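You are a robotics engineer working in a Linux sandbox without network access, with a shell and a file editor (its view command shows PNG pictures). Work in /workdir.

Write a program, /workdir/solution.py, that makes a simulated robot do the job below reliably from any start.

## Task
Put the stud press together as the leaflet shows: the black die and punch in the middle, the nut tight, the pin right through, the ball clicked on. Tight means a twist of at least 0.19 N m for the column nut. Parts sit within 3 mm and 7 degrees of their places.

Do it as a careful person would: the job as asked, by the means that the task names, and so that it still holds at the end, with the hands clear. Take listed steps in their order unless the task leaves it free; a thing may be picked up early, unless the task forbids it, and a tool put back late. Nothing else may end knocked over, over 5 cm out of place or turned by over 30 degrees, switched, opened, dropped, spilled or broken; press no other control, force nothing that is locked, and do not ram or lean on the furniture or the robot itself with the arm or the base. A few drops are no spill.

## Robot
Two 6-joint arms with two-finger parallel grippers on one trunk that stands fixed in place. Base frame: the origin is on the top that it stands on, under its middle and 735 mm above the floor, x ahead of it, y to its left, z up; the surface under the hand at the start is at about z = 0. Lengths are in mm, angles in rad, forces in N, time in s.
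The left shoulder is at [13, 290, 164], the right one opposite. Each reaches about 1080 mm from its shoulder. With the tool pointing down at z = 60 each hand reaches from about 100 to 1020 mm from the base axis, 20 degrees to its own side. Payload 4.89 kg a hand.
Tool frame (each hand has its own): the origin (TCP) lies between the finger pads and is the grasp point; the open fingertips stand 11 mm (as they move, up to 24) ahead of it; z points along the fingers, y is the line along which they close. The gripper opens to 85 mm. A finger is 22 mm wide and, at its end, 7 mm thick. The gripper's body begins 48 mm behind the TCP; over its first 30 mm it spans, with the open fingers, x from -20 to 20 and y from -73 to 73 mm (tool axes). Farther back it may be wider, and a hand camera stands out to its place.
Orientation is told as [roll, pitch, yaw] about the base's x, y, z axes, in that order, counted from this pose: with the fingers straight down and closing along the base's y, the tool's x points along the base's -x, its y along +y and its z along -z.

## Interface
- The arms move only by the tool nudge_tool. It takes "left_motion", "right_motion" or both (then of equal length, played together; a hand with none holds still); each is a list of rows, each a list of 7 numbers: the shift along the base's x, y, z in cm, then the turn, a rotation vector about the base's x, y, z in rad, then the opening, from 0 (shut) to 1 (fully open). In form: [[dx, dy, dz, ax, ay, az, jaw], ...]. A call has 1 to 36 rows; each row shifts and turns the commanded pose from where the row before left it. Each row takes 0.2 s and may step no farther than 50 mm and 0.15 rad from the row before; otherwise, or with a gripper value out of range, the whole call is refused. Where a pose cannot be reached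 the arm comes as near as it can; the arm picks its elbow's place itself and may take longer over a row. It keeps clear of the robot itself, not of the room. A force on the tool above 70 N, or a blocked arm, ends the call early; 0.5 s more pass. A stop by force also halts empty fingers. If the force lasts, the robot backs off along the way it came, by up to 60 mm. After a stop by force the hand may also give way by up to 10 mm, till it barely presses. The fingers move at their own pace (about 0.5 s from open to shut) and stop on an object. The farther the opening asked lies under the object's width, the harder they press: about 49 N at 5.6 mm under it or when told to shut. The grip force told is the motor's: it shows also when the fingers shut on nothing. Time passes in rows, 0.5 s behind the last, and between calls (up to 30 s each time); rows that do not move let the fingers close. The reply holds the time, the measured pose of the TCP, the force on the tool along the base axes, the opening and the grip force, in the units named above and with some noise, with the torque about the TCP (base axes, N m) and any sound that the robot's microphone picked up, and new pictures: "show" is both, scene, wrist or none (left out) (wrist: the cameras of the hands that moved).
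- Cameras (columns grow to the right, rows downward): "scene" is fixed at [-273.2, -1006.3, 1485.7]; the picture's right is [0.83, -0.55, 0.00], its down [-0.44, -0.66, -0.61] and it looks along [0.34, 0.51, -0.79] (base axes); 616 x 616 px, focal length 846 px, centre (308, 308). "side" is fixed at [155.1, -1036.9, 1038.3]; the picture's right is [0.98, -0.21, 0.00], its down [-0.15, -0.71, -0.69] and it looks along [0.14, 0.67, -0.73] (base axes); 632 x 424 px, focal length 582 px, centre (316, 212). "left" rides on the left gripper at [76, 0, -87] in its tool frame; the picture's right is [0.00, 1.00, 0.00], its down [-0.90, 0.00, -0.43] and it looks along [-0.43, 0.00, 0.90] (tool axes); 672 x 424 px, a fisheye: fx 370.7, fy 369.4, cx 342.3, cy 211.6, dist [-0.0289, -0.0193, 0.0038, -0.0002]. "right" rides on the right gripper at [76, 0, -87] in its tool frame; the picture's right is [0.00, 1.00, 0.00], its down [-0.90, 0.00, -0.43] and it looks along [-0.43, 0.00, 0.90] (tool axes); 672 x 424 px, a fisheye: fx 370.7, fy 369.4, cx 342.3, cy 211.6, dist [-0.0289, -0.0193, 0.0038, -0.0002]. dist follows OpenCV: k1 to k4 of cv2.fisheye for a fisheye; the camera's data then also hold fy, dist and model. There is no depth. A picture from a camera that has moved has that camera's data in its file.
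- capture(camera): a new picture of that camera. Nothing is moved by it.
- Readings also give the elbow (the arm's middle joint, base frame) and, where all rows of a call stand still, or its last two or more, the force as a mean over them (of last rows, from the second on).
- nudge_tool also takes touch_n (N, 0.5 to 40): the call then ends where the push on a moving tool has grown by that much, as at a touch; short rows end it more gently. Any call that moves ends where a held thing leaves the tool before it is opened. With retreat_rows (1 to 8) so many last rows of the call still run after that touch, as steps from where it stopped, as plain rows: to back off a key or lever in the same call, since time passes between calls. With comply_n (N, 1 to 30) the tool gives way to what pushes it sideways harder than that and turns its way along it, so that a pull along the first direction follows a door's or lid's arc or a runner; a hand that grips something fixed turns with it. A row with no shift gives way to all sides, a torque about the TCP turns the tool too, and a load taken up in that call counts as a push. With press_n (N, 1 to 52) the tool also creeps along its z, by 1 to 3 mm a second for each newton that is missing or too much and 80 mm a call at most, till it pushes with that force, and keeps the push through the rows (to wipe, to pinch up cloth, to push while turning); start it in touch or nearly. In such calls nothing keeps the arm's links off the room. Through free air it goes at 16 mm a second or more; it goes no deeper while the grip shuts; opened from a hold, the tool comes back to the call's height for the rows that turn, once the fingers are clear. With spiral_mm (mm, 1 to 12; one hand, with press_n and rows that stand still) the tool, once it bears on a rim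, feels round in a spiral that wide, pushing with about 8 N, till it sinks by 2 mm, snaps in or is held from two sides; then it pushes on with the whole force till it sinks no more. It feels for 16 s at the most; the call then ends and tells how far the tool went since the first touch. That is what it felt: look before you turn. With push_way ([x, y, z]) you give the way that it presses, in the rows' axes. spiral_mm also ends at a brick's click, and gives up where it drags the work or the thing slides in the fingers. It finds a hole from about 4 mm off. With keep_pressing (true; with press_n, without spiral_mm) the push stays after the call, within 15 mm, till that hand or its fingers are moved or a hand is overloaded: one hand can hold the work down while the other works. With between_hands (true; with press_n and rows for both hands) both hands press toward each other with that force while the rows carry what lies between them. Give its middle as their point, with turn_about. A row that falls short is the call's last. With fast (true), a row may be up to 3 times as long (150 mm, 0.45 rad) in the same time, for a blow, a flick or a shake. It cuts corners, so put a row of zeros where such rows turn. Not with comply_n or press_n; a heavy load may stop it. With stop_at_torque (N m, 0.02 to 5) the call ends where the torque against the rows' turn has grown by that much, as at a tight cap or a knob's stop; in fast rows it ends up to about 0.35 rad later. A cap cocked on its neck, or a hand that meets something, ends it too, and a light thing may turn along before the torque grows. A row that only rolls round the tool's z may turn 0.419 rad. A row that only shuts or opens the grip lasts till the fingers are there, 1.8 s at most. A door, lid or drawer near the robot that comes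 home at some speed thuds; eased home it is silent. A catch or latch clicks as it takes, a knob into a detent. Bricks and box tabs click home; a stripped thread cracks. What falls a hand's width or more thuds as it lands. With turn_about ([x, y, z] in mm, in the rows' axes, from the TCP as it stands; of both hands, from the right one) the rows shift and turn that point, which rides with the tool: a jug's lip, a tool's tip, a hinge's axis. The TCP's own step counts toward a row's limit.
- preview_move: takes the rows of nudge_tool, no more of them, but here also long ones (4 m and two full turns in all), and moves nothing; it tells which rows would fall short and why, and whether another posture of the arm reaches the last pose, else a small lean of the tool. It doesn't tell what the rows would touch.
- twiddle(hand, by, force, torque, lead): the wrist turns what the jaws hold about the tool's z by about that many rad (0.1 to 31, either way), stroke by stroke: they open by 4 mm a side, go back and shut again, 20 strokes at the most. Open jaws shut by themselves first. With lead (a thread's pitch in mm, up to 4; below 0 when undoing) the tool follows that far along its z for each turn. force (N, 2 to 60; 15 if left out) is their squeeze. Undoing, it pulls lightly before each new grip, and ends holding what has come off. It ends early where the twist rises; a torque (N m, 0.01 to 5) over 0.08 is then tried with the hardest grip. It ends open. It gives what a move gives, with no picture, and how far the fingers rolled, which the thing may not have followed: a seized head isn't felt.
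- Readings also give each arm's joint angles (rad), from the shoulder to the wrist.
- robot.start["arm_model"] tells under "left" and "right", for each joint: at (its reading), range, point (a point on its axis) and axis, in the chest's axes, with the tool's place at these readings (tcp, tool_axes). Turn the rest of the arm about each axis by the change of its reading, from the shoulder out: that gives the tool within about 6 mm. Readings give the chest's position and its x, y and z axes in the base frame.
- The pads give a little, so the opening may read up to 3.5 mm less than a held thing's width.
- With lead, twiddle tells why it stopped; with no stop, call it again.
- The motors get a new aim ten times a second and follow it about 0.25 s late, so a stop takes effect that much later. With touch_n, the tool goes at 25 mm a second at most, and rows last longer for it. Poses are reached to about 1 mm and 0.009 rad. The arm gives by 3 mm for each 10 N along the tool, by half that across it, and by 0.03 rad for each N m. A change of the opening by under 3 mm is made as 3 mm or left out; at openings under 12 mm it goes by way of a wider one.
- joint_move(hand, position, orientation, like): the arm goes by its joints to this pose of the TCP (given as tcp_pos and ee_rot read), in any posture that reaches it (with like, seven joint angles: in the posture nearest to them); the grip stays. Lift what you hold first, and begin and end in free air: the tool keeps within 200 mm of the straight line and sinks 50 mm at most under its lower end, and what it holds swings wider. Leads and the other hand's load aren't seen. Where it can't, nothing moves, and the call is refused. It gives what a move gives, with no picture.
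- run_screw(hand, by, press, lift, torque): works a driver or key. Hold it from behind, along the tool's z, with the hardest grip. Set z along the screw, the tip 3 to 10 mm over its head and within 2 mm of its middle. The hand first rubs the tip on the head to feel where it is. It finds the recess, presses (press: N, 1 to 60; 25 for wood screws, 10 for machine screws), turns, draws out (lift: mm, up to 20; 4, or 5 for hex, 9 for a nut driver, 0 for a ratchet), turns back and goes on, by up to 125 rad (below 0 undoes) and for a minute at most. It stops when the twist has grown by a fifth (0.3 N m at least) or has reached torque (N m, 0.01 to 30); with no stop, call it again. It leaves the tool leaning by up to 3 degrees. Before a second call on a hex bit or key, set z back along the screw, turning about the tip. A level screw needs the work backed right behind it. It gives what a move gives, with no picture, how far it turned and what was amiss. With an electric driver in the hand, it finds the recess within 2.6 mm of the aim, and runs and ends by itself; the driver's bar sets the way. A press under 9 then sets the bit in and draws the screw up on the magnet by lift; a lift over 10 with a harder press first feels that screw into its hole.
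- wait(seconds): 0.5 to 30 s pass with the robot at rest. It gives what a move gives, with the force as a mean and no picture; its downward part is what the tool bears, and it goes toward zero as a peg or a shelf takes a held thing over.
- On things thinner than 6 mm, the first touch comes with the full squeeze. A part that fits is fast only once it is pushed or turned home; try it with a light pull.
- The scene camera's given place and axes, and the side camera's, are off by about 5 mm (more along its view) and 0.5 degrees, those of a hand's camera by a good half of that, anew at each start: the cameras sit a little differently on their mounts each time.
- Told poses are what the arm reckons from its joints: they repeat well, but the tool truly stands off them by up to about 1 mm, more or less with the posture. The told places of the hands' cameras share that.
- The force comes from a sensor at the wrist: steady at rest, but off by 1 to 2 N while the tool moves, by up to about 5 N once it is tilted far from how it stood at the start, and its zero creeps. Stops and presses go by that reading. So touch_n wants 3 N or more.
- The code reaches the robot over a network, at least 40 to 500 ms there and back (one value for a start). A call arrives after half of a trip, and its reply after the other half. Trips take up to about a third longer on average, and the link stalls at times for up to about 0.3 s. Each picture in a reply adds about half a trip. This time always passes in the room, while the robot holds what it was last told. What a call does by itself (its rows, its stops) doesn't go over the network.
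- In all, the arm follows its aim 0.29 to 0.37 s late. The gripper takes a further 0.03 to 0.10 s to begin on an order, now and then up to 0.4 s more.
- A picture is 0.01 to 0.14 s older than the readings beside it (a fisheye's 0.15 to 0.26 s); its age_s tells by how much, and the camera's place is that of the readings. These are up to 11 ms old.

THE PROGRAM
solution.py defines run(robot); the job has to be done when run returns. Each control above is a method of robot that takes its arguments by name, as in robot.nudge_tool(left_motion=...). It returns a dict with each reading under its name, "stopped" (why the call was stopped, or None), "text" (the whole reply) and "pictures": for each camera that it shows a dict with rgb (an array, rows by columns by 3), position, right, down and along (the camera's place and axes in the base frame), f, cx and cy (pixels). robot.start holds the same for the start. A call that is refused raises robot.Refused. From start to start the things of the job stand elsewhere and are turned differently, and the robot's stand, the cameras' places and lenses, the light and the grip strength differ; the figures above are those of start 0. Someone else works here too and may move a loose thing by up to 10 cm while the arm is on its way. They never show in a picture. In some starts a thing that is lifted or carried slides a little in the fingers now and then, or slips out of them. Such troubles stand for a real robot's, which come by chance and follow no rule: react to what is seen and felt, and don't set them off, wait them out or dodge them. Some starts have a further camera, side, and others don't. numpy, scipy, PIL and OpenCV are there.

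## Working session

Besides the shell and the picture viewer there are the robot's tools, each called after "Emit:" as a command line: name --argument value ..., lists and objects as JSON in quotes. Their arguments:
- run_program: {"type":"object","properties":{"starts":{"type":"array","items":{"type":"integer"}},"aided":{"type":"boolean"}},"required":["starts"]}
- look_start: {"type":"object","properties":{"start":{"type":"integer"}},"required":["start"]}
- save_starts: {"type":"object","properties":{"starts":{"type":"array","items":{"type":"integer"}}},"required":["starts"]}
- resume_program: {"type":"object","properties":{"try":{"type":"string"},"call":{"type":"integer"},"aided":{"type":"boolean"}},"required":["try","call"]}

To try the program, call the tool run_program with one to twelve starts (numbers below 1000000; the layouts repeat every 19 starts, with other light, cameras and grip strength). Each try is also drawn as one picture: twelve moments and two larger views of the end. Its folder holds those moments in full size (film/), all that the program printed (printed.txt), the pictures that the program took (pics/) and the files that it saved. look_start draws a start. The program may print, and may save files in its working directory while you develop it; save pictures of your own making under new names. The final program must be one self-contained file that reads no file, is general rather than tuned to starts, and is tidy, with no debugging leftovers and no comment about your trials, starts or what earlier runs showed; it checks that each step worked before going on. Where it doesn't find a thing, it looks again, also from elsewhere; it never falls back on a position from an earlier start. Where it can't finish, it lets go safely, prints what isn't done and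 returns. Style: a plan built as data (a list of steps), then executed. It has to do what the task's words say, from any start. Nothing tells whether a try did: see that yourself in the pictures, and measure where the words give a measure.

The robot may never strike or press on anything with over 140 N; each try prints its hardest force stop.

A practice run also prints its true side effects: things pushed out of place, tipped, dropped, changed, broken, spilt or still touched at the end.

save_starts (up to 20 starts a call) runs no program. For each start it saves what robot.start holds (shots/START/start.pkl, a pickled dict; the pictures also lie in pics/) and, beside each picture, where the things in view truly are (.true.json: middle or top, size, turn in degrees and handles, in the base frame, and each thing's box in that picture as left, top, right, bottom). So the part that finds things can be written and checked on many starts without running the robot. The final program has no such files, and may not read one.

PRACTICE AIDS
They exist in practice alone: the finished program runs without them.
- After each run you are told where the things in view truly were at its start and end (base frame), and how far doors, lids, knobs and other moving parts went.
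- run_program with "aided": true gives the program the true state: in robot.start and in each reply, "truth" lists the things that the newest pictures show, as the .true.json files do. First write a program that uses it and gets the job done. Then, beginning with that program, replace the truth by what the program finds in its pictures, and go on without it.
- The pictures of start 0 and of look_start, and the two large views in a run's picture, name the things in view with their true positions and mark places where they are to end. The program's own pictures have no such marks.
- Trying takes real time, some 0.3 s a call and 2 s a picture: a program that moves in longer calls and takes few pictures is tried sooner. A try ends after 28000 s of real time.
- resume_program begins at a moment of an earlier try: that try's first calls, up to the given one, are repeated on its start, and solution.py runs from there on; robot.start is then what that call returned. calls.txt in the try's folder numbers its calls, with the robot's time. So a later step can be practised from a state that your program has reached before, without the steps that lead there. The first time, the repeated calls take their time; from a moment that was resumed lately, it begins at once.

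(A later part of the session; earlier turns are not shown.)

```bash
cd /workdir && cat src/a_geometry.py src/b_models.py
```

```text
"""Assembles the stud press.  Lengths are in mm, angles in rad, forces in N; poses are 4 x 4 matrices."""
import itertools
import math
from dataclasses import dataclass
from functools import cached_property, lru_cache

import cv2
import numpy as np
from scipy import ndimage
from scipy.optimize import least_squares
from scipy.spatial.transform import Rotation

# ---------------------------------------------------------------- geometry

X, Y, Z = np.eye(3)
DOWN = np.diag([-1.0, 1.0, -1.0])
HANDS = ("left", "right")


def norm(v):
    v = np.asarray(v)
    return np.sqrt(np.einsum("...i,...i", v, v))


def unit(v):
    v = np.asarray(v, float)
    return v / np.maximum(norm(v), 1e-12)[..., None]


def cross(a, b):
    a, b = np.asarray(a), np.asarray(b)
    return a[..., [1, 2, 0]] * b[..., [2, 0, 1]] - a[..., [2, 0, 1]] * b[..., [1, 2, 0]]


def turn(rotvec):
    return cv2.Rodrigues(np.asarray(rotvec, float))[0]


def rotvec_of(rotation):
    return Rotation.from_matrix(rotation).as_rotvec()


def angle_between(a, b):
    return math.acos(float(np.clip(unit(a) @ unit(b), -1, 1)))


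def turn_onto(a, b):
    """The shortest turn that takes direction a to direction b."""
    axis = cross(a, b)
    if norm(axis) < 1e-9:
        axis = cross(a, X if abs(unit(a)[0]) < 0.9 else Y)
    return turn(unit(axis) * angle_between(a, b))


def pose(position=(0, 0, 0), rotation=np.eye(3)):
    matrix = np.eye(4)
    matrix[:3, :3], matrix[:3, 3] = rotation, position
    return matrix


def inverse(matrix):
    return pose(-matrix[:3, :3].T @ matrix[:3, 3], matrix[:3, :3].T)


def apply(matrix, points):
    return np.asarray(points, float) @ matrix[:3, :3].T + matrix[:3, 3]


def shifted(matrix, shift):
    return pose(matrix[:3, 3] + shift, matrix[:3, :3])


def turned(matrix, rotation, about):
    return pose(about + rotation @ (matrix[:3, 3] - about), rotation @ matrix[:3, :3])


def heading(direction):
    return math.atan2(direction[1], direction[0])


def circle(count):
    angles = (np.arange(count) + 0.5) * 2 * np.pi / count
    return np.stack([np.cos(angles), np.sin(angles), 0 * angles], axis=1)


def steps(half, spacing):
    """Evenly spread values between -half and half."""
    count = max(1, round(2 * half / spacing))
    return ((np.arange(count) + 0.5) * 2 / count - 1) * half


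BOX, ROD, BALL = 0, 2, 3  # how many of a solid's axes are round


@dataclass
class Solid:
    """A box, a rod (along its own z) or a ball; `half` holds its half sizes."""
    form: int
    frame: np.ndarray
    half: np.ndarray
    paint: str

    def surface(self, spacing):
        """Points and outward normals all over the solid."""
        half, patches = self.half, []
        if self.form == BALL:
            count = round(4 * np.pi * half[0] ** 2 / spacing ** 2)
            height, angle = steps(1, 2 / count), np.arange(count) * np.pi * (3 - math.sqrt(5))
            normals = np.stack([np.cos(angle), np.sin(angle), 0 * angle], 1) * np.sqrt(1 - height ** 2)[:, None]
            normals[:, 2] = height
            patches.append((normals * half[0], normals))
        if self.form == ROD:
            ring = circle(max(6, round(2 * np.pi * half[0] / spacing)))
            patches += [(ring * half[0] + Z * height, ring) for height in steps(half[2], spacing)]
        for k, sign in itertools.product(range(self.form, 3), (-1, 1)):
            lines = [[sign * half[k]] if j == k else steps(half[j], spacing) for j in range(3)]
            points = np.array(list(itertools.product(*lines)))
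            points = points[norm(points[:, :self.form]) <= half[0]]
            patches.append((points, np.tile(sign * np.eye(3)[k], (len(points), 1))))
        points, normals = map(np.concatenate, zip(*patches))
        return apply(self.frame, points), normals @ self.frame[:3, :3].T

    def edges(self, spacing):
        """Points and tangents of the sharp edges, as a list of pairs."""
        rotation, half, edges = self.frame[:3, :3], self.half, []
        if self.form == ROD:
            edges = [rim(apply(self.frame, Z * end), rotation[:, 2], half[0], spacing) for end in (-half[2], half[2])]
        if self.form == BOX:
            for k, u, v in itertools.product(range(3), (-1, 1), (-1, 1)):
                points = np.roll([0, u, v], k) * half + steps(half[k], spacing)[:, None] * np.eye(3)[k]
                edges.append((apply(self.frame, points), np.tile(rotation[:, k], (len(points), 1))))
        return edges

    def contours(self, eye, spacing):
        """Like the edges, for the lines along which a round solid turns away from the eye."""
        centre, axis, radius = self.frame[:3, 3], self.frame[:3, 2], self.half[0]
        sight = eye - centre - (axis * ((eye - centre) @ axis) if self.form == ROD else 0)
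        if self.form == BOX or norm(sight) < 1.2 * radius:
            return []
        sine, sight = radius / norm(sight), unit(sight)
        centre, radius = centre + sight * radius * sine, radius * math.sqrt(1 - sine * sine)
        if self.form == BALL:
            return [rim(centre, sight, radius, spacing)]
        line, aside = centre + steps(self.half[2], spacing)[:, None] * axis, radius * cross(axis, sight)
        return [(line + sign * aside, np.tile(axis, (len(line), 1))) for sign in (-1, 1)]


def rim(centre, normal, radius, spacing):
    ring, rotation = circle(max(12, round(2 * np.pi * radius / spacing))), turn_onto(Z, normal)
    return centre + radius * ring @ rotation.T, cross(Z, ring) @ rotation.T


def box(x, y, z, paint=""):
    low, high = np.sort(np.array([x, y, z], float)).T
    return Solid(BOX, pose((low + high) / 2), (high - low) / 2, paint)


def beam(start, end, half_x, half_y, paint="", form=BOX):
    start, end = np.array(start, float), np.array(end, float)
    frame = pose((start + end) / 2, turn_onto(Z, end - start))
    return Solid(form, frame, np.array([half_x, half_y, norm(end - start) / 2]), paint)


def rod(start, end, radius, paint=""):
    return beam(start, end, radius, radius, paint, ROD)


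def post(z, radius, paint="", at=(0, 0)):
    return rod((*at, z[0]), (*at, z[1]), radius, paint)


def ball(centre, radius, paint=""):
    return Solid(BALL, pose(centre), np.full(3, float(radius)), paint)


@dataclass
class Bulk:
    """Many solids in arrays, for distances and rays."""
    centre: np.ndarray
    axes: np.ndarray
    half: np.ndarray
    flat: np.ndarray

    @staticmethod
    def of(solids):
        frames = np.array([solid.frame for solid in solids])
        return Bulk(frames[:, None, :3, 3], frames[:, :3, :3], np.array([[solid.half] for solid in solids]),
                    np.array([[np.arange(3) >= solid.form] for solid in solids]))

    def __add__(self, other):
        return Bulk(*(np.concatenate(pair) for pair in zip(vars(self).values(), vars(other).values())))

    def __getitem__(self, which):
        return Bulk(*(values[which] for values in vars(self).values()))

    def at(self, placing):
        return Bulk(apply(placing, self.centre), placing[:3, :3] @ self.axes, self.half, self.flat)

    def near(self, point, reach):
        return self[self.distances(point[None])[:, 0] < reach]

    def distances(self, points):
        """Signed distances, a row for each solid."""
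        local = np.abs((points - self.centre) @ self.axes)
        over = np.where(self.flat, local - self.half, -1e6)
        radial = norm(local * ~self.flat) - self.half[..., 0]
        over[..., 0] = np.where(self.flat[..., 0], over[..., 0], radial)
        deepest = np.maximum(np.maximum(over[..., 0], over[..., 1]), over[..., 2])
        return norm(np.maximum(over, 0)) + np.minimum(deepest, 0)

    def distance(self, points):
        return self.distances(points).min(0, initial=1e3)

    def hit(self, origins, directions, shrink=0.0):
        """How far each ray runs until it is inside a solid; infinite where it meets none."""
        start, way, half = (origins - self.centre) @ self.axes, directions @ self.axes, self.half - shrink
        rate = 1 / np.where(np.abs(way) < 1e-9, 1e-9, way)
        middle, span = -start * rate, np.where(self.flat, half * np.abs(rate), np.inf)
        start, way = start * ~self.flat, way * ~self.flat
        a, b = norm(way) ** 2 + 1e-12, np.einsum("...i,...i", start, way)
        root = np.sqrt(np.maximum(b * b - a * (norm(start) ** 2 - half[..., 0] ** 2), 0))
        near, far = np.maximum((-b - root) / a, 0), (root - b) / a
        for k in range(3):
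            near, far = np.maximum(near, middle[..., k] - span[..., k]), np.minimum(far, middle[..., k] + span[..., k])
        return np.where(near < far, near, np.inf).min(0, initial=np.inf)


class Shape:
    """A rigid body made of solids.  `holes` are (centre, normal, radius) of the holes in its faces."""

    def __init__(self, solids, holes=(), spacing=2.5):
        self.solids, self.holes, self.spacing = solids, holes, spacing
        self.bulk = Bulk.of(solids)

    @cached_property
    def sharp(self):
        edges = [rim(np.array(centre, float), normal, radius, self.spacing) for centre, normal, radius in self.holes]
        edges += [edge for solid in self.solids for edge in solid.edges(self.spacing)]
        return tuple(map(np.concatenate, zip((np.zeros((0, 3)),) * 2, *edges)))

    @cached_property
    def faces(self):
        """Points and normals of the outer surface, and the number of the solid that each lies on."""
        patches = [solid.surface(self.spacing) for solid in self.solids]
        points, normals = map(np.concatenate, zip(*patches))
        owners = np.repeat(range(len(patches)), [len(patch[0]) for patch in patches])
        outer = self.bulk.distance(points + 0.2 * normals) > 0
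        return points[outer], normals[outer], owners[outer]

    def painted(self, paint):
        """The faces of the solids in this paint."""
        chosen = np.array([solid.paint == paint for solid in self.solids])[self.faces[2]]
        return [values[chosen] for values in self.faces]

    @cached_property
    def skin(self):
        return np.concatenate([self.faces[0], self.sharp[0]])

    @cached_property
    def centre(self):
        return (self.skin.min(0) + self.skin.max(0)) / 2

    @cached_property
    def radius(self):
        return norm(self.skin - self.centre).max()

    @cached_property
    def patches(self):
        """The skin in coarse cells: their centres, their radius and the cell of each point."""
        cells, groups = np.unique(np.round(self.skin / 24), axis=0, return_inverse=True)
        return cells * 24, 12 * math.sqrt(3), groups.ravel()

    def outline(self, eye):
        """Points and tangents of the edges and contours that the shape does not hide from the eye."""
        edges = [self.sharp] + [edge for solid in self.solids for edge in solid.contours(eye, self.spacing)]
        points, tangents = map(np.concatenate, zip(*edges))
        free = np.isinf(self.bulk.hit(points, unit(eye - points), 0.25))
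        return points[free], tangents[free]


def gap(shape, placing, obstacles, enough=30.0):
    """The shape's distance from the obstacles, if it is less than `enough`."""
    near = obstacles.near(apply(placing, shape.centre), shape.radius + enough)
    centres, radii, groups = shape.patches
    distances = near.distances(apply(placing, centres)) - radii
    close = distances < enough
    if not close.any():
        return enough
    return min(enough, near[close.any(1)].distance(apply(placing, shape.skin[close.any(0)[groups]])).min())
# ---------------------------------------------------------------- the kit
# The bench frame stands on the table under the middle die seat: x towards the column, y to the left, z up.
# Each part's own frame is turned like the bench frame once the part is fitted.

BOARD_TOP = 11.0
STATIONS = (52.0, 0.0, -52.0)
COLUMN_X, PIVOT_X, HANDLE_X = 112.7, 56.0, -24.5
HOLDER_ROWS = (-170, -235, -300)
SIDES = (-1, 1)

BASE = Shape(
    [box((-29.5, 138.8), (-98.9, 98.9), (BOARD_TOP, 28), "green"),
     box((COLUMN_X - 17.3, COLUMN_X + 17.3), (-17.3, 17.3), (28, 87), "green"),
     box((COLUMN_X - 9.6, COLUMN_X + 9.6), (-9.6, 9.6), (87, 153.5)),
     post((153.5, 175), 3.9, at=(COLUMN_X, 0))]
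    + [post((28, 44.5), 13.9, at=(0, y)) for y in STATIONS]
    + [post((28, 45), 2.6, at=(33, 72 * side)) for side in SIDES],
    [((0, y, 44.5), Z, 4.6) for y in STATIONS], spacing=4)
BOARD = Shape([box((-140, 187), (-417, 418), (0, BOARD_TOP))], spacing=20)
HOLDERS = Bulk.of(
    [post((BOARD_TOP, top), radius, at=(x, y)) for y in HOLDER_ROWS
     for x, radius, top in ((-110, 11.8, 26), (-49.5, 4, 21), (10, 11.8, 41))]
    + [box((x - 2.7, x + 2.7), (-334, -304), (BOARD_TOP, 29)) for x in (97.4, 112.3)]
    + [box((100, 110), (-334, -304), (BOARD_TOP, 23))]
    + [box((-36, 4), (y - 2.8, y + 2.8), (BOARD_TOP, 19)) for y in (337, 352.5)]
    + [box((x - 3, x + 3), (228, 290), (BOARD_TOP, 19)) for x in (-110, -90)])
ROOM = Bulk.of([
    box((-420, 440), (-680, 630), (-50, 0)),  # table
    box((432, 900), (-1500, 1500), (-50, 1500)),  # wall ahead
    box((-1500, 900), (622, 1000), (-50, 1500)),  # wall to the left
    box((370, 440), (-1500, -520), (120, 260)),  # window sill
    box((-115, 230), (-820, -553), (0, 90)),  # bin
    beam((236, 40, -9), (393, 40, 262), 15, 218),  # leaflet
    box((290, 440), (-178, 258), (0, 110))])  # its prop
CAMERA_POLE = Bulk.of([post((0, 90), 52), box((-80, 85), (-35, 35), (75, 130)), rod((10, 0, 120), (-190, 0, 900), 30)])


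def die_shape(paint):
    return Shape([post((0, 14), 4.0, paint), post((14, 25.6), 10.6, paint)], spacing=2)


def punch_shape(paint):
    return Shape([post((0, 52), 4.1, paint), post((52, 63.6), 9.5, paint)], spacing=2)


FENCE_SHAPE = Shape([box((-7, 7), (-85.8, 85.8), (0, 33.5), "grey")],
              [((0, 72 * side, z), Z, 3.1) for side in SIDES for z in (0, 33.5)], spacing=3)
HEAD_SHAPE = Shape(
    [box((-13.9, 13.9), (-69.8, 69.8), (0, 14.8), "grey"),
     box((13.9, COLUMN_X - 17.9), (-17.7, 17.7), (0, 14.8), "grey"),
     box((44.1, 71.6), (-10.3, 10.3), (14.8, 51.2), "grey")]
    + [post((14.8, 18), 11.4, "grey", at=(0, y)) for y in STATIONS]
    + [box((44.1, 71.6), (10.3 * side, 18.3 * side), (14.8, 72.6), "grey") for side in SIDES]
    + [box((COLUMN_X - 17.9, COLUMN_X + 17.9), (10.7 * side, 17.9 * side), (0, 69.3), "grey") for side in SIDES]
    + [box((COLUMN_X + 10.7 * side, COLUMN_X + 17.9 * side), (-10.7, 10.7), (0, 69.3), "grey") for side in SIDES],
    [((0, y, 18), Z, 9.2) for y in STATIONS] + [((PIVOT_X, 18.3 * side, 60.8), Y, 4.4) for side in SIDES], spacing=3)
WASHER_SHAPE = Shape([post((0, 6.4), 16.6, "black")], [((0, 0, z), Z, 4.2) for z in (0, 6.4)], spacing=2)
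NUT_SHAPE = Shape([post((0, 14.7), 15.3, "grey")], [((0, 0, z), Z, 3.9) for z in (0, 14.7)], spacing=2)
SPRING_SHAPE = Shape([post((0, 23.4), 8.0, "blue")], spacing=2)
LEVER_SHAPE = Shape(
    [box((-7.2, 7.2), (-65.1, 65.1), (0, 12.3), "red"), box((7.2, 66.7), (-8.8, 8.8), (0, 17.7), "red"),
     rod((10, 0, 16), (HANDLE_X, 0, 59.5), 5, "red"), post((59.5, 79), 5, "red", at=(HANDLE_X, 0)),
     post((79, 92.3), 4.1, at=(HANDLE_X, 0))],
    [((PIVOT_X, 8.8 * side, 9.2), Y, 4.0) for side in SIDES], spacing=3)
PIN_SHAPE = Shape([post((0, 42), 3.8), post((42, 59.5), 10.1, "yellow")], spacing=2)
KNOB_SHAPE = Shape([ball((0, 0, 13.3), 15.4, "black")], spacing=2)


def leaning(*angles):
    """Directions that lean from z by these angles."""
    return [(math.sin(angle), 0, math.cos(angle)) for angle in angles]


def half_turn(axis, about):
    return turned(np.eye(4), turn(np.pi * axis), np.array(about, float))


@dataclass(eq=False)
class Kind:
    """A sort of part.  `rests` and `falls` are its directions that may point up: as laid out, and after a fall."""
    name: str
    shape: Shape
    paint: str
    rests: list
    falls: list
    round: bool = True  # it is the same however it is turned about its z
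    twins: tuple = ()  # other turns that leave it the same

    def apart(self, one, other):
        """How far points of the part lie from each other in these two poses."""
        ends = self.shape.centre + self.shape.radius * (np.array([Z, -Z]) if self.round else np.array([X, -X, Y, -Y, Z]))
        return min(norm(apply(one, ends) - apply(other @ twin, ends)).max() for twin in (np.eye(4), *self.twins))

    @cached_property
    def probes(self):
        """Points of the skin, and whether each lies on a stem thin enough to stand in a hole."""
        points = self.shape.skin[::1 + len(self.shape.skin) // 700]
        return points, (norm(points[:, :2]) < 5) & self.round

    def gaps(self, placing, others):
        points, thin = self.probes
        others = others.near(apply(placing, self.shape.centre), self.shape.radius + 15)
        distances = others.distances(apply(placing, points))
        distances[np.ix_(~others.flat[:, 0, 0], thin)] = 1e3
        return distances.min(0, initial=30)

    def misfit(self, placing, others):
        """How far the part, in this pose, would be from resting on the others without tipping."""
        gaps = self.gaps(placing, others)
        feet = apply(placing, self.probes[0][gaps < max(gaps.min(), 0) + 3]) - apply(placing, self.probes[0].mean(0))
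        return abs(gaps.min()) + 0.3 * max(0, -(feet @ circle(12).T).max(0).min() - 2)


UP, OVER = (0, 0, 1), (0, 0, -1)
BRASS_DIE, BLACK_DIE = (Kind(f"{name} die", die_shape(paint), paint, [UP, *leaning(1.12, 1.57)], [OVER])
                        for name, paint in (("brass", "yellow"), ("black", "black")))
BRASS_PUNCH, BLACK_PUNCH = (Kind(f"{name} punch", punch_shape(paint), paint, [UP, *leaning(1.47)], [OVER, *leaning(1.25, 1.7)])
                            for name, paint in (("brass", "yellow"), ("black", "black")))
FENCE = Kind("fence", FENCE_SHAPE, "grey", [UP, (0, 0.12, 1), (1, 0, 0), (1, 0.12, 0)], [(0, 0.3, 1), (1, 0.3, 0)], False,
             (half_turn(X, (0, 0, 16.75)), half_turn(Y, (0, 0, 16.75)), half_turn(Z, (0, 0, 0))))
HEAD = Kind("head", HEAD_SHAPE, "grey", [UP],
            [OVER, (-1, 0, 0), (0.7, 0, -0.7), *((x, y * side, z) for side in SIDES for x, y, z in ((0, 0.77, -0.64), (-0.41, 0.91, 0))),
             *map(tuple, Z + 0.13 * circle(6))], False)
WASHER = Kind("washer", WASHER_SHAPE, "black", [UP, *leaning(0.4)], leaning(0.8, 1.57), twins=(half_turn(X, (0, 0, 3.2)),))
NUT = Kind("nut", NUT_SHAPE, "grey", [UP, *leaning(0.33, 0.63, 0.94, 1.57)], [], twins=(half_turn(X, (0, 0, 7.35)),))
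SPRING = Kind("spring", SPRING_SHAPE, "blue", [UP, *leaning(1.57)], leaning(0.5, 1.05), twins=(half_turn(X, (0, 0, 11.7)),))
LEVER = Kind("lever", LEVER_SHAPE, "red", [UP, *map(tuple, Z + 0.25 * circle(6))],
             [(0.94, 0, 0.35), (-0.65, 0, -0.76), (-1, 0, 0), *((x, y * side, z) for side in SIDES for x, y, z in (
                 (-0.5, 0.59, -0.63), (0.44, 0.76, -0.47), (-0.69, 0.73, 0)))], False)
PIN = Kind("pin", PIN_SHAPE, "yellow", leaning(1.57, 1.42), [OVER, *leaning(1.15, 1.9)])
KNOB = Kind("ball", KNOB_SHAPE, "black", [UP], [])


def fingertip(width):
    """How far the fingertips stand ahead of the TCP at this opening."""
    return math.sqrt(57.15 ** 2 - (width / 2 - 4.9) ** 2) - 32.3


@lru_cache(maxsize=None)
def gripper(width):
    """The hand in its tool frame, opened to this width: (the fingers' ends, the rest)."""
    tip, inner, ends = fingertip(width), width / 2, []
    rest = [box((-16, 16), (-34, 34), (-100, -48)), post((-200, -94), 38), box((-56, -30), (-18, 18), (-119, -79)),
            beam((36, 0, -122), (70, 0, -104), 6, 12), beam((88, 0, -112), (76, 0, -88), 14, 22)]
    for side in SIDES:
        ends += [box((-11, 11), (side * inner, side * (inner + 7.3)), (tip - 37, tip)),
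                 box((-11, 11), (side * (inner + 7.3), side * (inner + 12.5)), (tip - 37, tip - 7))]
        knuckle = np.array([0, side * (51 + 0.09 * width), -63 - 0.29 * width])
        rest += [box((-14, 14), (side * (inner + 1), side * (inner + 15)), (tip - 46, tip - 31)),
                 box((-14.5, 14.5), (side * (inner + 7), side * (inner + 31)), (tip - 60, tip - 43)),
                 beam((0, side * (inner + 24), tip - 52), knuckle, 17, 9),
                 beam(knuckle, (0, side * 28, -85), 17, 10),
                 beam((0, side * (inner + 7), tip - 44), (0, side * 13, -75), 19.5, 6)]
    return Shape(ends, spacing=4), Shape(rest, spacing=9)
```

```bash
cd /workdir && cat src/c_arm.py src/d_vision.py
```

```text
# ---------------------------------------------------------------- the arms

OPEN = 85.0
CAMERA_MOUNT = pose((76, 0, -87), turn(Y * -0.4435) @ turn(Z * np.pi / 2))


class Setback(Exception):
    """A move or a check did not go as planned; the step may be tried again."""


class Dropped(Setback):
    """The part has left the fingers."""


def tool_rotation(direction, yaw):
    """Fingers along `direction`, swung there from straight down after a turn by `yaw`."""
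    return turn_onto(-Z, direction) @ turn(Z * yaw) @ DOWN


def sphere_chain(*links):
    """Rows of (x, y, z, radius) along links given as (start, end, radius, count)."""
    return np.concatenate([np.column_stack([start + np.arange(count)[:, None] / (count - 1) * (end - start),
                                            np.full(count, radius)]) for start, end, radius, count in links])


def sphere_gap(some, others):
    return (norm(some[:, None, :3] - others[:, :3]) - some[:, None, 3] - others[:, 3]).min()


HAND_SPHERES = np.array([[0, 0, 0, 26], [0, 35, -35, 30], [0, -35, -35, 30], [0, 40, -72, 28], [0, -40, -72, 28],
                         [0, 0, -105, 44], [0, 0, -150, 42], [82, 0, -100, 25], [-40, 0, -100, 24]], float)


@dataclass
class Posture:
    """Where an arm's links are, as spheres, and how its wrist is rolled."""
    turret: float
    roll: float
    trunk: np.ndarray
    forearm: np.ndarray
    wrist: np.ndarray
    hand: np.ndarray

    @cached_property
    def spheres(self):
        return np.concatenate([self.trunk, self.forearm, self.wrist, self.hand])


class Arm:
    def __init__(self, robot, name):
        self.robot, self.name, self.reply = robot, name, robot.start
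        self.side = 1 if name == "left" else -1
        model = robot.start["arm_model"][name]
        point, across = np.array(model["point"]), np.array(model["axis"][1])
        self.ranges = np.array(model["range"])[[0, 1, 3, 4, 5, 6]]
        self.root = point[0] + robot.start["chest position"]
        self.offset = (point[5] - point[0]) @ across
        self.upper, self.fore = (norm(cross(point[j] - point[i], across)) for i, j in ((1, 3), (3, 4)))
        self.reach = (np.array(model["tcp"]) - point[5]) @ np.array(model["tool_axes"][2])
        self.crank = (point[6] - point[5]) @ np.array(model["axis"][5]) * self.side
        self.aim, self.opening = self.tool, min(OPEN, self.width)
        self.mount = np.eye(4)  # where the camera truly sits, from its told place
        self.tint = None  # the colour of the board in this camera
        self.load = None  # the part in the fingers

    @property
    def tool(self):
        rotation = Rotation.from_euler("xyz", self.reply[self.name + "_ee_rot"]).as_matrix() @ DOWN
        return pose(self.reply[self.name + "_tcp_pos"], rotation)

    @property
    def width(self):
        return self.reply[self.name + "_width"]

    @property
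    def force(self):
        return np.array(self.reply[self.name + "_wrist_force"])

    def posture(self, tool, spare=0.08):
        """The elbow-up posture that reaches this pose with `spare` left in each joint, or None."""
        along = tool[:3, 2]
        wrist = tool[:3, 3] - self.reach * along
        radius = norm((wrist - self.root)[:2])
        if radius < abs(self.offset) + 25:
            return None
        turret = heading(wrist - self.root) - math.asin(self.offset / radius)
        ahead = np.array([math.cos(turret), math.sin(turret), 0])
        across = cross(Z, ahead)
        crank = unit(cross(along, across))
        knee = wrist - self.crank * crank - self.root
        out, up = knee @ ahead, knee[2]
        cosine = (out ** 2 + up ** 2 - self.upper ** 2 - self.fore ** 2) / (2 * self.upper * self.fore)
        if abs(cosine) > 0.95 + 0.04 * (cosine < 0) or abs(along @ across) > 0.92:
            return None
        bend = math.acos(cosine)
        lift = math.atan2(out, up) - math.atan2(self.fore * math.sin(bend), self.upper + self.fore * cosine)
        roll = math.atan2(-tool[:3, 1] @ crank, -tool[:3, 0] @ crank)
        joints = np.array([turret, lift, bend, lift + bend + math.atan2(crank[2], crank @ ahead), np.pi / 2, roll])
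        if (joints < self.ranges[:, 0] + spare).any() or (joints > self.ranges[:, 1] - spare).any():
            return None
        aside = across * np.sign(self.offset)
        elbow = self.root + self.upper * (ahead * math.sin(lift) + Z * math.cos(lift))
        knee = self.root + ahead * out + Z * up
        return Posture(
            turret, roll,
            sphere_chain((self.root - Z * 140, self.root, 68, 4), (self.root, self.root + aside * 145, 62, 4),
                         (self.root + aside * 138, elbow + aside * 138, 56, 9)),
            sphere_chain((elbow + aside * 140, elbow, 60, 3), (elbow, knee + aside * 7, 44, 9)),
            sphere_chain((knee, knee + aside * 134, 44, 4), (wrist - crank * 110, wrist, 44, 3),
                         (wrist - along * 15, wrist + along * 50, 44, 3)),
            np.column_stack([apply(tool, HAND_SPHERES[:, :3]), HAND_SPHERES[:, 3]]))

    def yaw_of(self, tool):
        """The tool's yaw, counted so that the wrist does not wind past its stop."""
        yaw = heading(-(turn_onto(tool[:3, 2], -Z) @ tool[:3, 0]))
        posture = self.posture(tool, -0.1)
        wound = posture.turret + posture.roll if posture else 0.0
        return yaw + 2 * np.pi * round((wound - yaw) / (2 * np.pi))

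    def leg(self, start, goal, step):
        """Poses along the straight way from start to goal, a row apart."""
        shift, swing = goal[:3, 3] - start[:3, 3], angle_between(start[:3, 2], goal[:3, 2])
        first, last = self.yaw_of(start), self.yaw_of(goal)
        count = max(1, math.ceil(max(norm(shift) / step, math.hypot(1.2 * swing, last - first) / 0.135)))
        return [pose(start[:3, 3] + share * shift,
                     tool_rotation(unit(start[:3, 2] + share * (goal[:3, 2] - start[:3, 2])), first + share * (last - first)))
                for share in np.arange(1, count + 1) / count]

    def rows(self, poses):
        rows, last = [], self.aim
        for goal in poses:
            shift, twist = (goal[:3, 3] - last[:3, 3]) / 10, rotvec_of(goal[:3, :3] @ last[:3, :3].T)
            count = max(1, math.ceil(norm(twist) / 0.148))
            rows += [[*map(float, shift / count), *map(float, twist / count), float(self.opening / OPEN)]] * count
            last = goal
        return rows

    def can_follow(self, goals):
        """The robot's own word on whether it reaches all poses on the way through these goals."""
        poses = [p for start, goal in zip([self.aim] + goals, goals) for p in self.leg(start, goal, 45)]
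        keep = sorted(set(np.linspace(0, len(poses) - 1, 34).round().astype(int)))
        rows, last = [], self.aim
        for goal in (poses[k] for k in keep):
            rows.append([*map(float, (goal[:3, 3] - last[:3, 3]) / 10),
                         *map(float, rotvec_of(goal[:3, :3] @ last[:3, :3].T)), float(self.opening / OPEN)])
            last = goal
        try:
            return "fall short" not in self.robot.preview_move(**{self.name + "_motion": rows})["text"]
        except self.robot.Refused:
            return False

    def move(self, *goals, opening=None, step=45, rest=0, show=False, **options):
        """Go through the goals in straight legs, then stand for `rest` rows.  Returns why it stopped, if it did."""
        self.opening = self.opening if opening is None else float(np.clip(opening, 0, OPEN))
        poses = []
        for start, goal in zip((self.aim,) + goals, goals):
            if not np.allclose(start, goal, atol=1e-4):
                poses += poses[-1:] + self.leg(start, goal, step)
        goal = poses[-1] if poses else self.aim
        rows = self.rows(poses + [goal] * max(rest, 3 * show, not poses))
        for first in range(0, len(rows), 36):
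            shown = {"show": "wrist"} if show and first + 36 >= len(rows) else {}
            self.reply = self.robot.nudge_tool(**{self.name + "_motion": rows[first:first + 36]}, **shown, **options)
            if self.reply["stopped"] or "out of reach" in self.reply["text"]:
                break
        stopped, miss = self.reply["stopped"], self.tool[:3, 3] - goal[:3, 3]
        astray = norm(miss) > 6 or angle_between(self.tool[:3, 0], goal[:3, 0]) > 0.08
        self.aim = self.tool if stopped or astray or "press_n" in options else shifted(goal, 0.4 * miss)
        if self.load and self.width < self.load.grip.width - 6:
            raise Dropped(f"the {self.load.name} has left the fingers")
        if not options and (stopped or astray):
            raise Setback(f"the {self.name} arm did not get where it was sent ({stopped or 'out of reach'})")
        return stopped

    def trim(self, goal, within=0.35):
        """Bring the TCP as close to the goal as the joints allow."""
        for _ in range(3):
            self.move(goal, step=10, rest=1)
            if norm(cross(self.tool[:3, 3] - goal[:3, 3], goal[:3, 2])) < within:
                break

    def picture(self):
        """A picture from the hand at rest: the one that came with the last move, or a new one."""
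        picture = self.reply["pictures"].get(self.name)
        if picture is None or self.reply is self.robot.start:
            picture = self.robot.capture(camera=self.name)["pictures"][self.name]
        return picture
# ---------------------------------------------------------------- pictures and fitting

class View:
    """A picture from a hand's fisheye camera.  `screen` is the robot's own bulk as it stood."""

    def __init__(self, picture, arm, screen):
        axes = np.array([picture["right"], picture["down"], picture["along"]]).T
        self.told = pose(picture["position"], Rotation.from_matrix(axes).as_matrix())
        self.focal, self.centre = np.array([picture["f"], picture["fy"]]), np.array([picture["cx"], picture["cy"]])
        self.lens = np.array([*picture["dist"][::-1], 1.0])
        self.rgb, self.size = picture["rgb"], np.array(picture["rgb"].shape[1::-1])
        self.arm, self.screen = arm, screen
        self.camera = self.told @ arm.mount

    @property
    def eye(self):
        return self.camera[:3, 3]

    def project(self, points, camera=None):
        local = apply(inverse(self.camera if camera is None else camera), points)
        radial = np.maximum(norm(local[..., :2]), 1e-9)
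        angle = np.minimum(np.arctan2(radial, local[..., 2]), 1.45)
        return local[..., :2] * (angle * np.polyval(self.lens, angle ** 2) / radial)[..., None] * self.focal + self.centre

    def rays(self, pixels):
        flat = (pixels - self.centre) / self.focal
        angle = radial = np.maximum(norm(flat), 1e-9)
        for _ in range(6):
            angle = radial / np.polyval(self.lens, angle ** 2)
        local = np.concatenate([flat * (np.sin(angle) / radial)[..., None], np.cos(angle)[..., None]], -1)
        return local @ self.camera[:3, :3].T

    def sample(self, image, pixels):
        pixels = pixels.astype(np.float32)
        return cv2.remap(image, pixels if pixels.ndim == 3 else pixels[None], None, cv2.INTER_LINEAR).reshape(
            pixels.shape[:-1] + image.shape[2:]) if pixels.size else np.zeros(pixels.shape[:-1] + image.shape[2:])

    def shows(self, points, others):
        """Which points lie in the picture and are hidden neither by the robot nor by the other bulk."""
        pixels, sight = self.project(points), self.eye - points
        shown = ((pixels > 4) & (pixels < self.size - 5)).all(-1)
        if shown.any():
            middle, reach = points[shown].mean(0), norm(np.ptp(points[shown], axis=0)) / 2 + 12
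            line = np.linspace(middle, self.eye, math.ceil(norm(middle - self.eye) / 20) + 1)
            bulk = self.screen + others
            bulk = bulk[bulk.distances(line).min(1) < reach]
            shown[shown] = bulk.hit(points[shown], unit(sight[shown]), 0.8) > norm(sight[shown]) - 12
        return shown

    @cached_property
    def free(self):
        """1 where the robot does not hide the view."""
        grid = np.stack(np.meshgrid(*(np.arange(3.5, side, 8) for side in self.size)), -1)
        rays = self.rays(grid).reshape(-1, 3)
        free = np.isinf(self.screen.hit(self.eye + 12 * rays, rays)).reshape(grid.shape[:2]).astype(np.float32)
        return cv2.resize(cv2.erode(free, np.ones((3, 3))), tuple(map(int, self.size)))

    def shade(self, rgb):
        """Log colours, counted from the board's."""
        return np.log((rgb + np.float32(8)) / np.float32(self.arm.tint + 8))

    def colours(self, blur):
        return self.shade(cv2.GaussianBlur(self.rgb.astype(np.float32), (0, 0), blur))

    @cached_property
    def soft(self):
        return cv2.GaussianBlur(self.rgb, (0, 0), 1)

    @cached_property
    def slopes(self):
        """Colour gradients as squared vectors, so that light-dark and dark-light edges count alike."""
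        image = cv2.GaussianBlur(np.log(self.rgb + np.float32(25)), (0, 0), 0.7)
        across, down = (cv2.Scharr(image, cv2.CV_32F, *order) / 32 for order in ((1, 0), (0, 1)))
        return np.dstack([(across ** 2 - down ** 2).sum(2), 2 * (across * down).sum(2)])

    def edges_near(self, pixels, normals, reach):
        """Offset and contrast of the likeliest edge along each normal."""
        offsets = np.arange(-reach - 0.5, reach + 0.6, 0.25)
        slopes = self.sample(self.slopes, pixels[:, None] + offsets[:, None] * normals[:, None])
        u, v = normals.T[..., None]
        contrast = np.sqrt(np.maximum(slopes[..., 0] * (u * u - v * v) + slopes[..., 1] * 2 * u * v, 0))
        contrast = ndimage.gaussian_filter1d(contrast, 2, axis=1, mode="nearest")
        before, here, after = contrast[:, :-2], contrast[:, 1:-1], contrast[:, 2:]
        merit = ((here >= before) & (here > after)) * np.sqrt(here) * np.exp(-1.4 * (offsets[1:-1] / reach) ** 2)
        best = np.arange(len(pixels)), merit.argmax(1)
        bend = np.minimum(before[best] - 2 * here[best] + after[best], -1e-9)
        fraction = np.clip(0.5 * (before[best] - after[best]) / bend, -0.5, 0.5)
        return offsets[1:-1][best[1]] + 0.25 * fraction, here[best] * (merit[best] > 0)


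def rarity(tangents):
    """Weights that let the few edges across a long part count against the many along it."""
    spread = tangents.T @ tangents / len(tangents)
    return 1 / (0.1 + np.einsum("ij,jk,ik->i", tangents, spread, tangents))


class Trace:
    """The outline of a shape in one view, matched to the picture's edges."""

    def __init__(self, view, shape, placing, others):
        points, tangents = shape.outline(apply(inverse(placing), view.eye))
        slant = norm(cross(tangents, unit(points - apply(inverse(placing), view.eye))))
        shown = view.shows(apply(placing, points), others) & (slant > 0.15)
        self.view, self.points, self.tangents = view, points[shown], tangents[shown]
        self.share = shown.mean() if len(shown) else 0.0

    def match(self, placing, reach):
        pixels = self.view.project(apply(placing, self.points))
        self.normals = unit(self.view.project(apply(placing, self.points + 0.1 * self.tangents)) - pixels) @ [[0, 1], [-1, 0]]
        self.offsets, contrast = self.view.edges_near(pixels, self.normals, reach)
        self.targets = pixels + self.offsets[:, None] * self.normals
        self.weights = np.clip((contrast - 0.008) / 0.03, 0, 1)
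        return self

    def misses(self, placing, camera=None):
        return ((self.view.project(apply(placing, self.points), camera) - self.targets) * self.normals).sum(1)

    @property
    def support(self):
        """For each point, how well an edge lies right under it."""
        return self.weights * np.exp(-0.5 * (self.offsets / 1.2) ** 2)


def solve(misses, weights, values, leeway, scale):
    """Robust Gauss-Newton steps on `misses(values)`; each value is drawn towards 0 by its leeway."""
    for _ in range(3):
        miss = misses(values)
        slope = np.stack([(misses(values + 1e-3 * change) - miss) / 1e-3 for change in np.diag(leeway)], 1)
        weighted = slope.T * weights / (1 + (miss / scale) ** 2) / scale ** 2
        pull = values / np.maximum(leeway, 1e-9)
        values = values - leeway * np.linalg.solve(weighted @ slope + np.eye(len(values)), weighted @ miss + pull)
    return values


def nudged(placing, values, about, axes=np.eye(3)):
    return shifted(turned(placing, turn(axes @ values[3:6]), about), axes @ values[:3])


def fit(shape, start, views, others, leeway, reaches=(5, 3.5, 2.5, 2, 1.5), axes=np.eye(3)):
    """The pose near `start` in which the shape's outline lies on the edges in the views.

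    `leeway` tells how far it is expected to be shifted along, and turned about, each of the axes.
    """
    values, placing, about = np.zeros(6), start, apply(start, shape.centre)
    for number, reach in enumerate(reaches):
        if number % 2 == 0:
            traces = [trace for view in views if len((trace := Trace(view, shape, placing, others)).points) > 8]
        if not traces:
            break
        weights = np.concatenate([trace.match(placing, reach).weights * min(1, 40 / len(trace.points)) for trace in traces])
        values = solve(lambda v: np.concatenate([trace.misses(nudged(start, v, about, axes)) for trace in traces]),
                       weights, values, np.array(leeway, float), 0.35 * reach)
        placing = nudged(start, values, about, axes)
    return placing


def edge_support(shape, placing, views, others):
    traces = [trace.match(placing, 2) for view in views if len((trace := Trace(view, shape, placing, others)).points) > 8]
    if not traces:
        return 0.0
    return np.average(np.concatenate([trace.support for trace in traces]),
                      weights=rarity(np.concatenate([trace.tangents for trace in traces])))


def calibrate(views, bench, others):
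    """Where the camera truly sits on its hand, and where the bench stands, from views of the press's base."""
    traces = []
    for view in views:
        placing = fit(BASE, bench, [view], others, (6, 6, 6, 0.02, 0.02, 0.02), (12, 9, 6, 4, 3, 2, 1.5))
        traces.append(Trace(view, BASE, placing, others).match(placing, 1.5))

    def unpack(values):
        return nudged(np.eye(4), values[:6], np.zeros(3)), nudged(bench, values[6:], bench[:3, 3])

    def misses(values):
        mount, placing = unpack(values)
        return np.concatenate([trace.misses(placing, trace.view.told @ mount) for trace in traces])

    weights = np.concatenate([trace.weights * 40 / len(trace.points) for trace in traces])
    values, leeway = np.zeros(12), np.array([3, 3, 4, 0.008, 0.008, 0.008, 20, 20, 0.7, 0, 0, 0.1])
    for scale in (8, 3, 1.5):
        values = solve(misses, weights, values, leeway, scale)
    return *unpack(values), np.average(np.abs(misses(values)), weights=weights)
```

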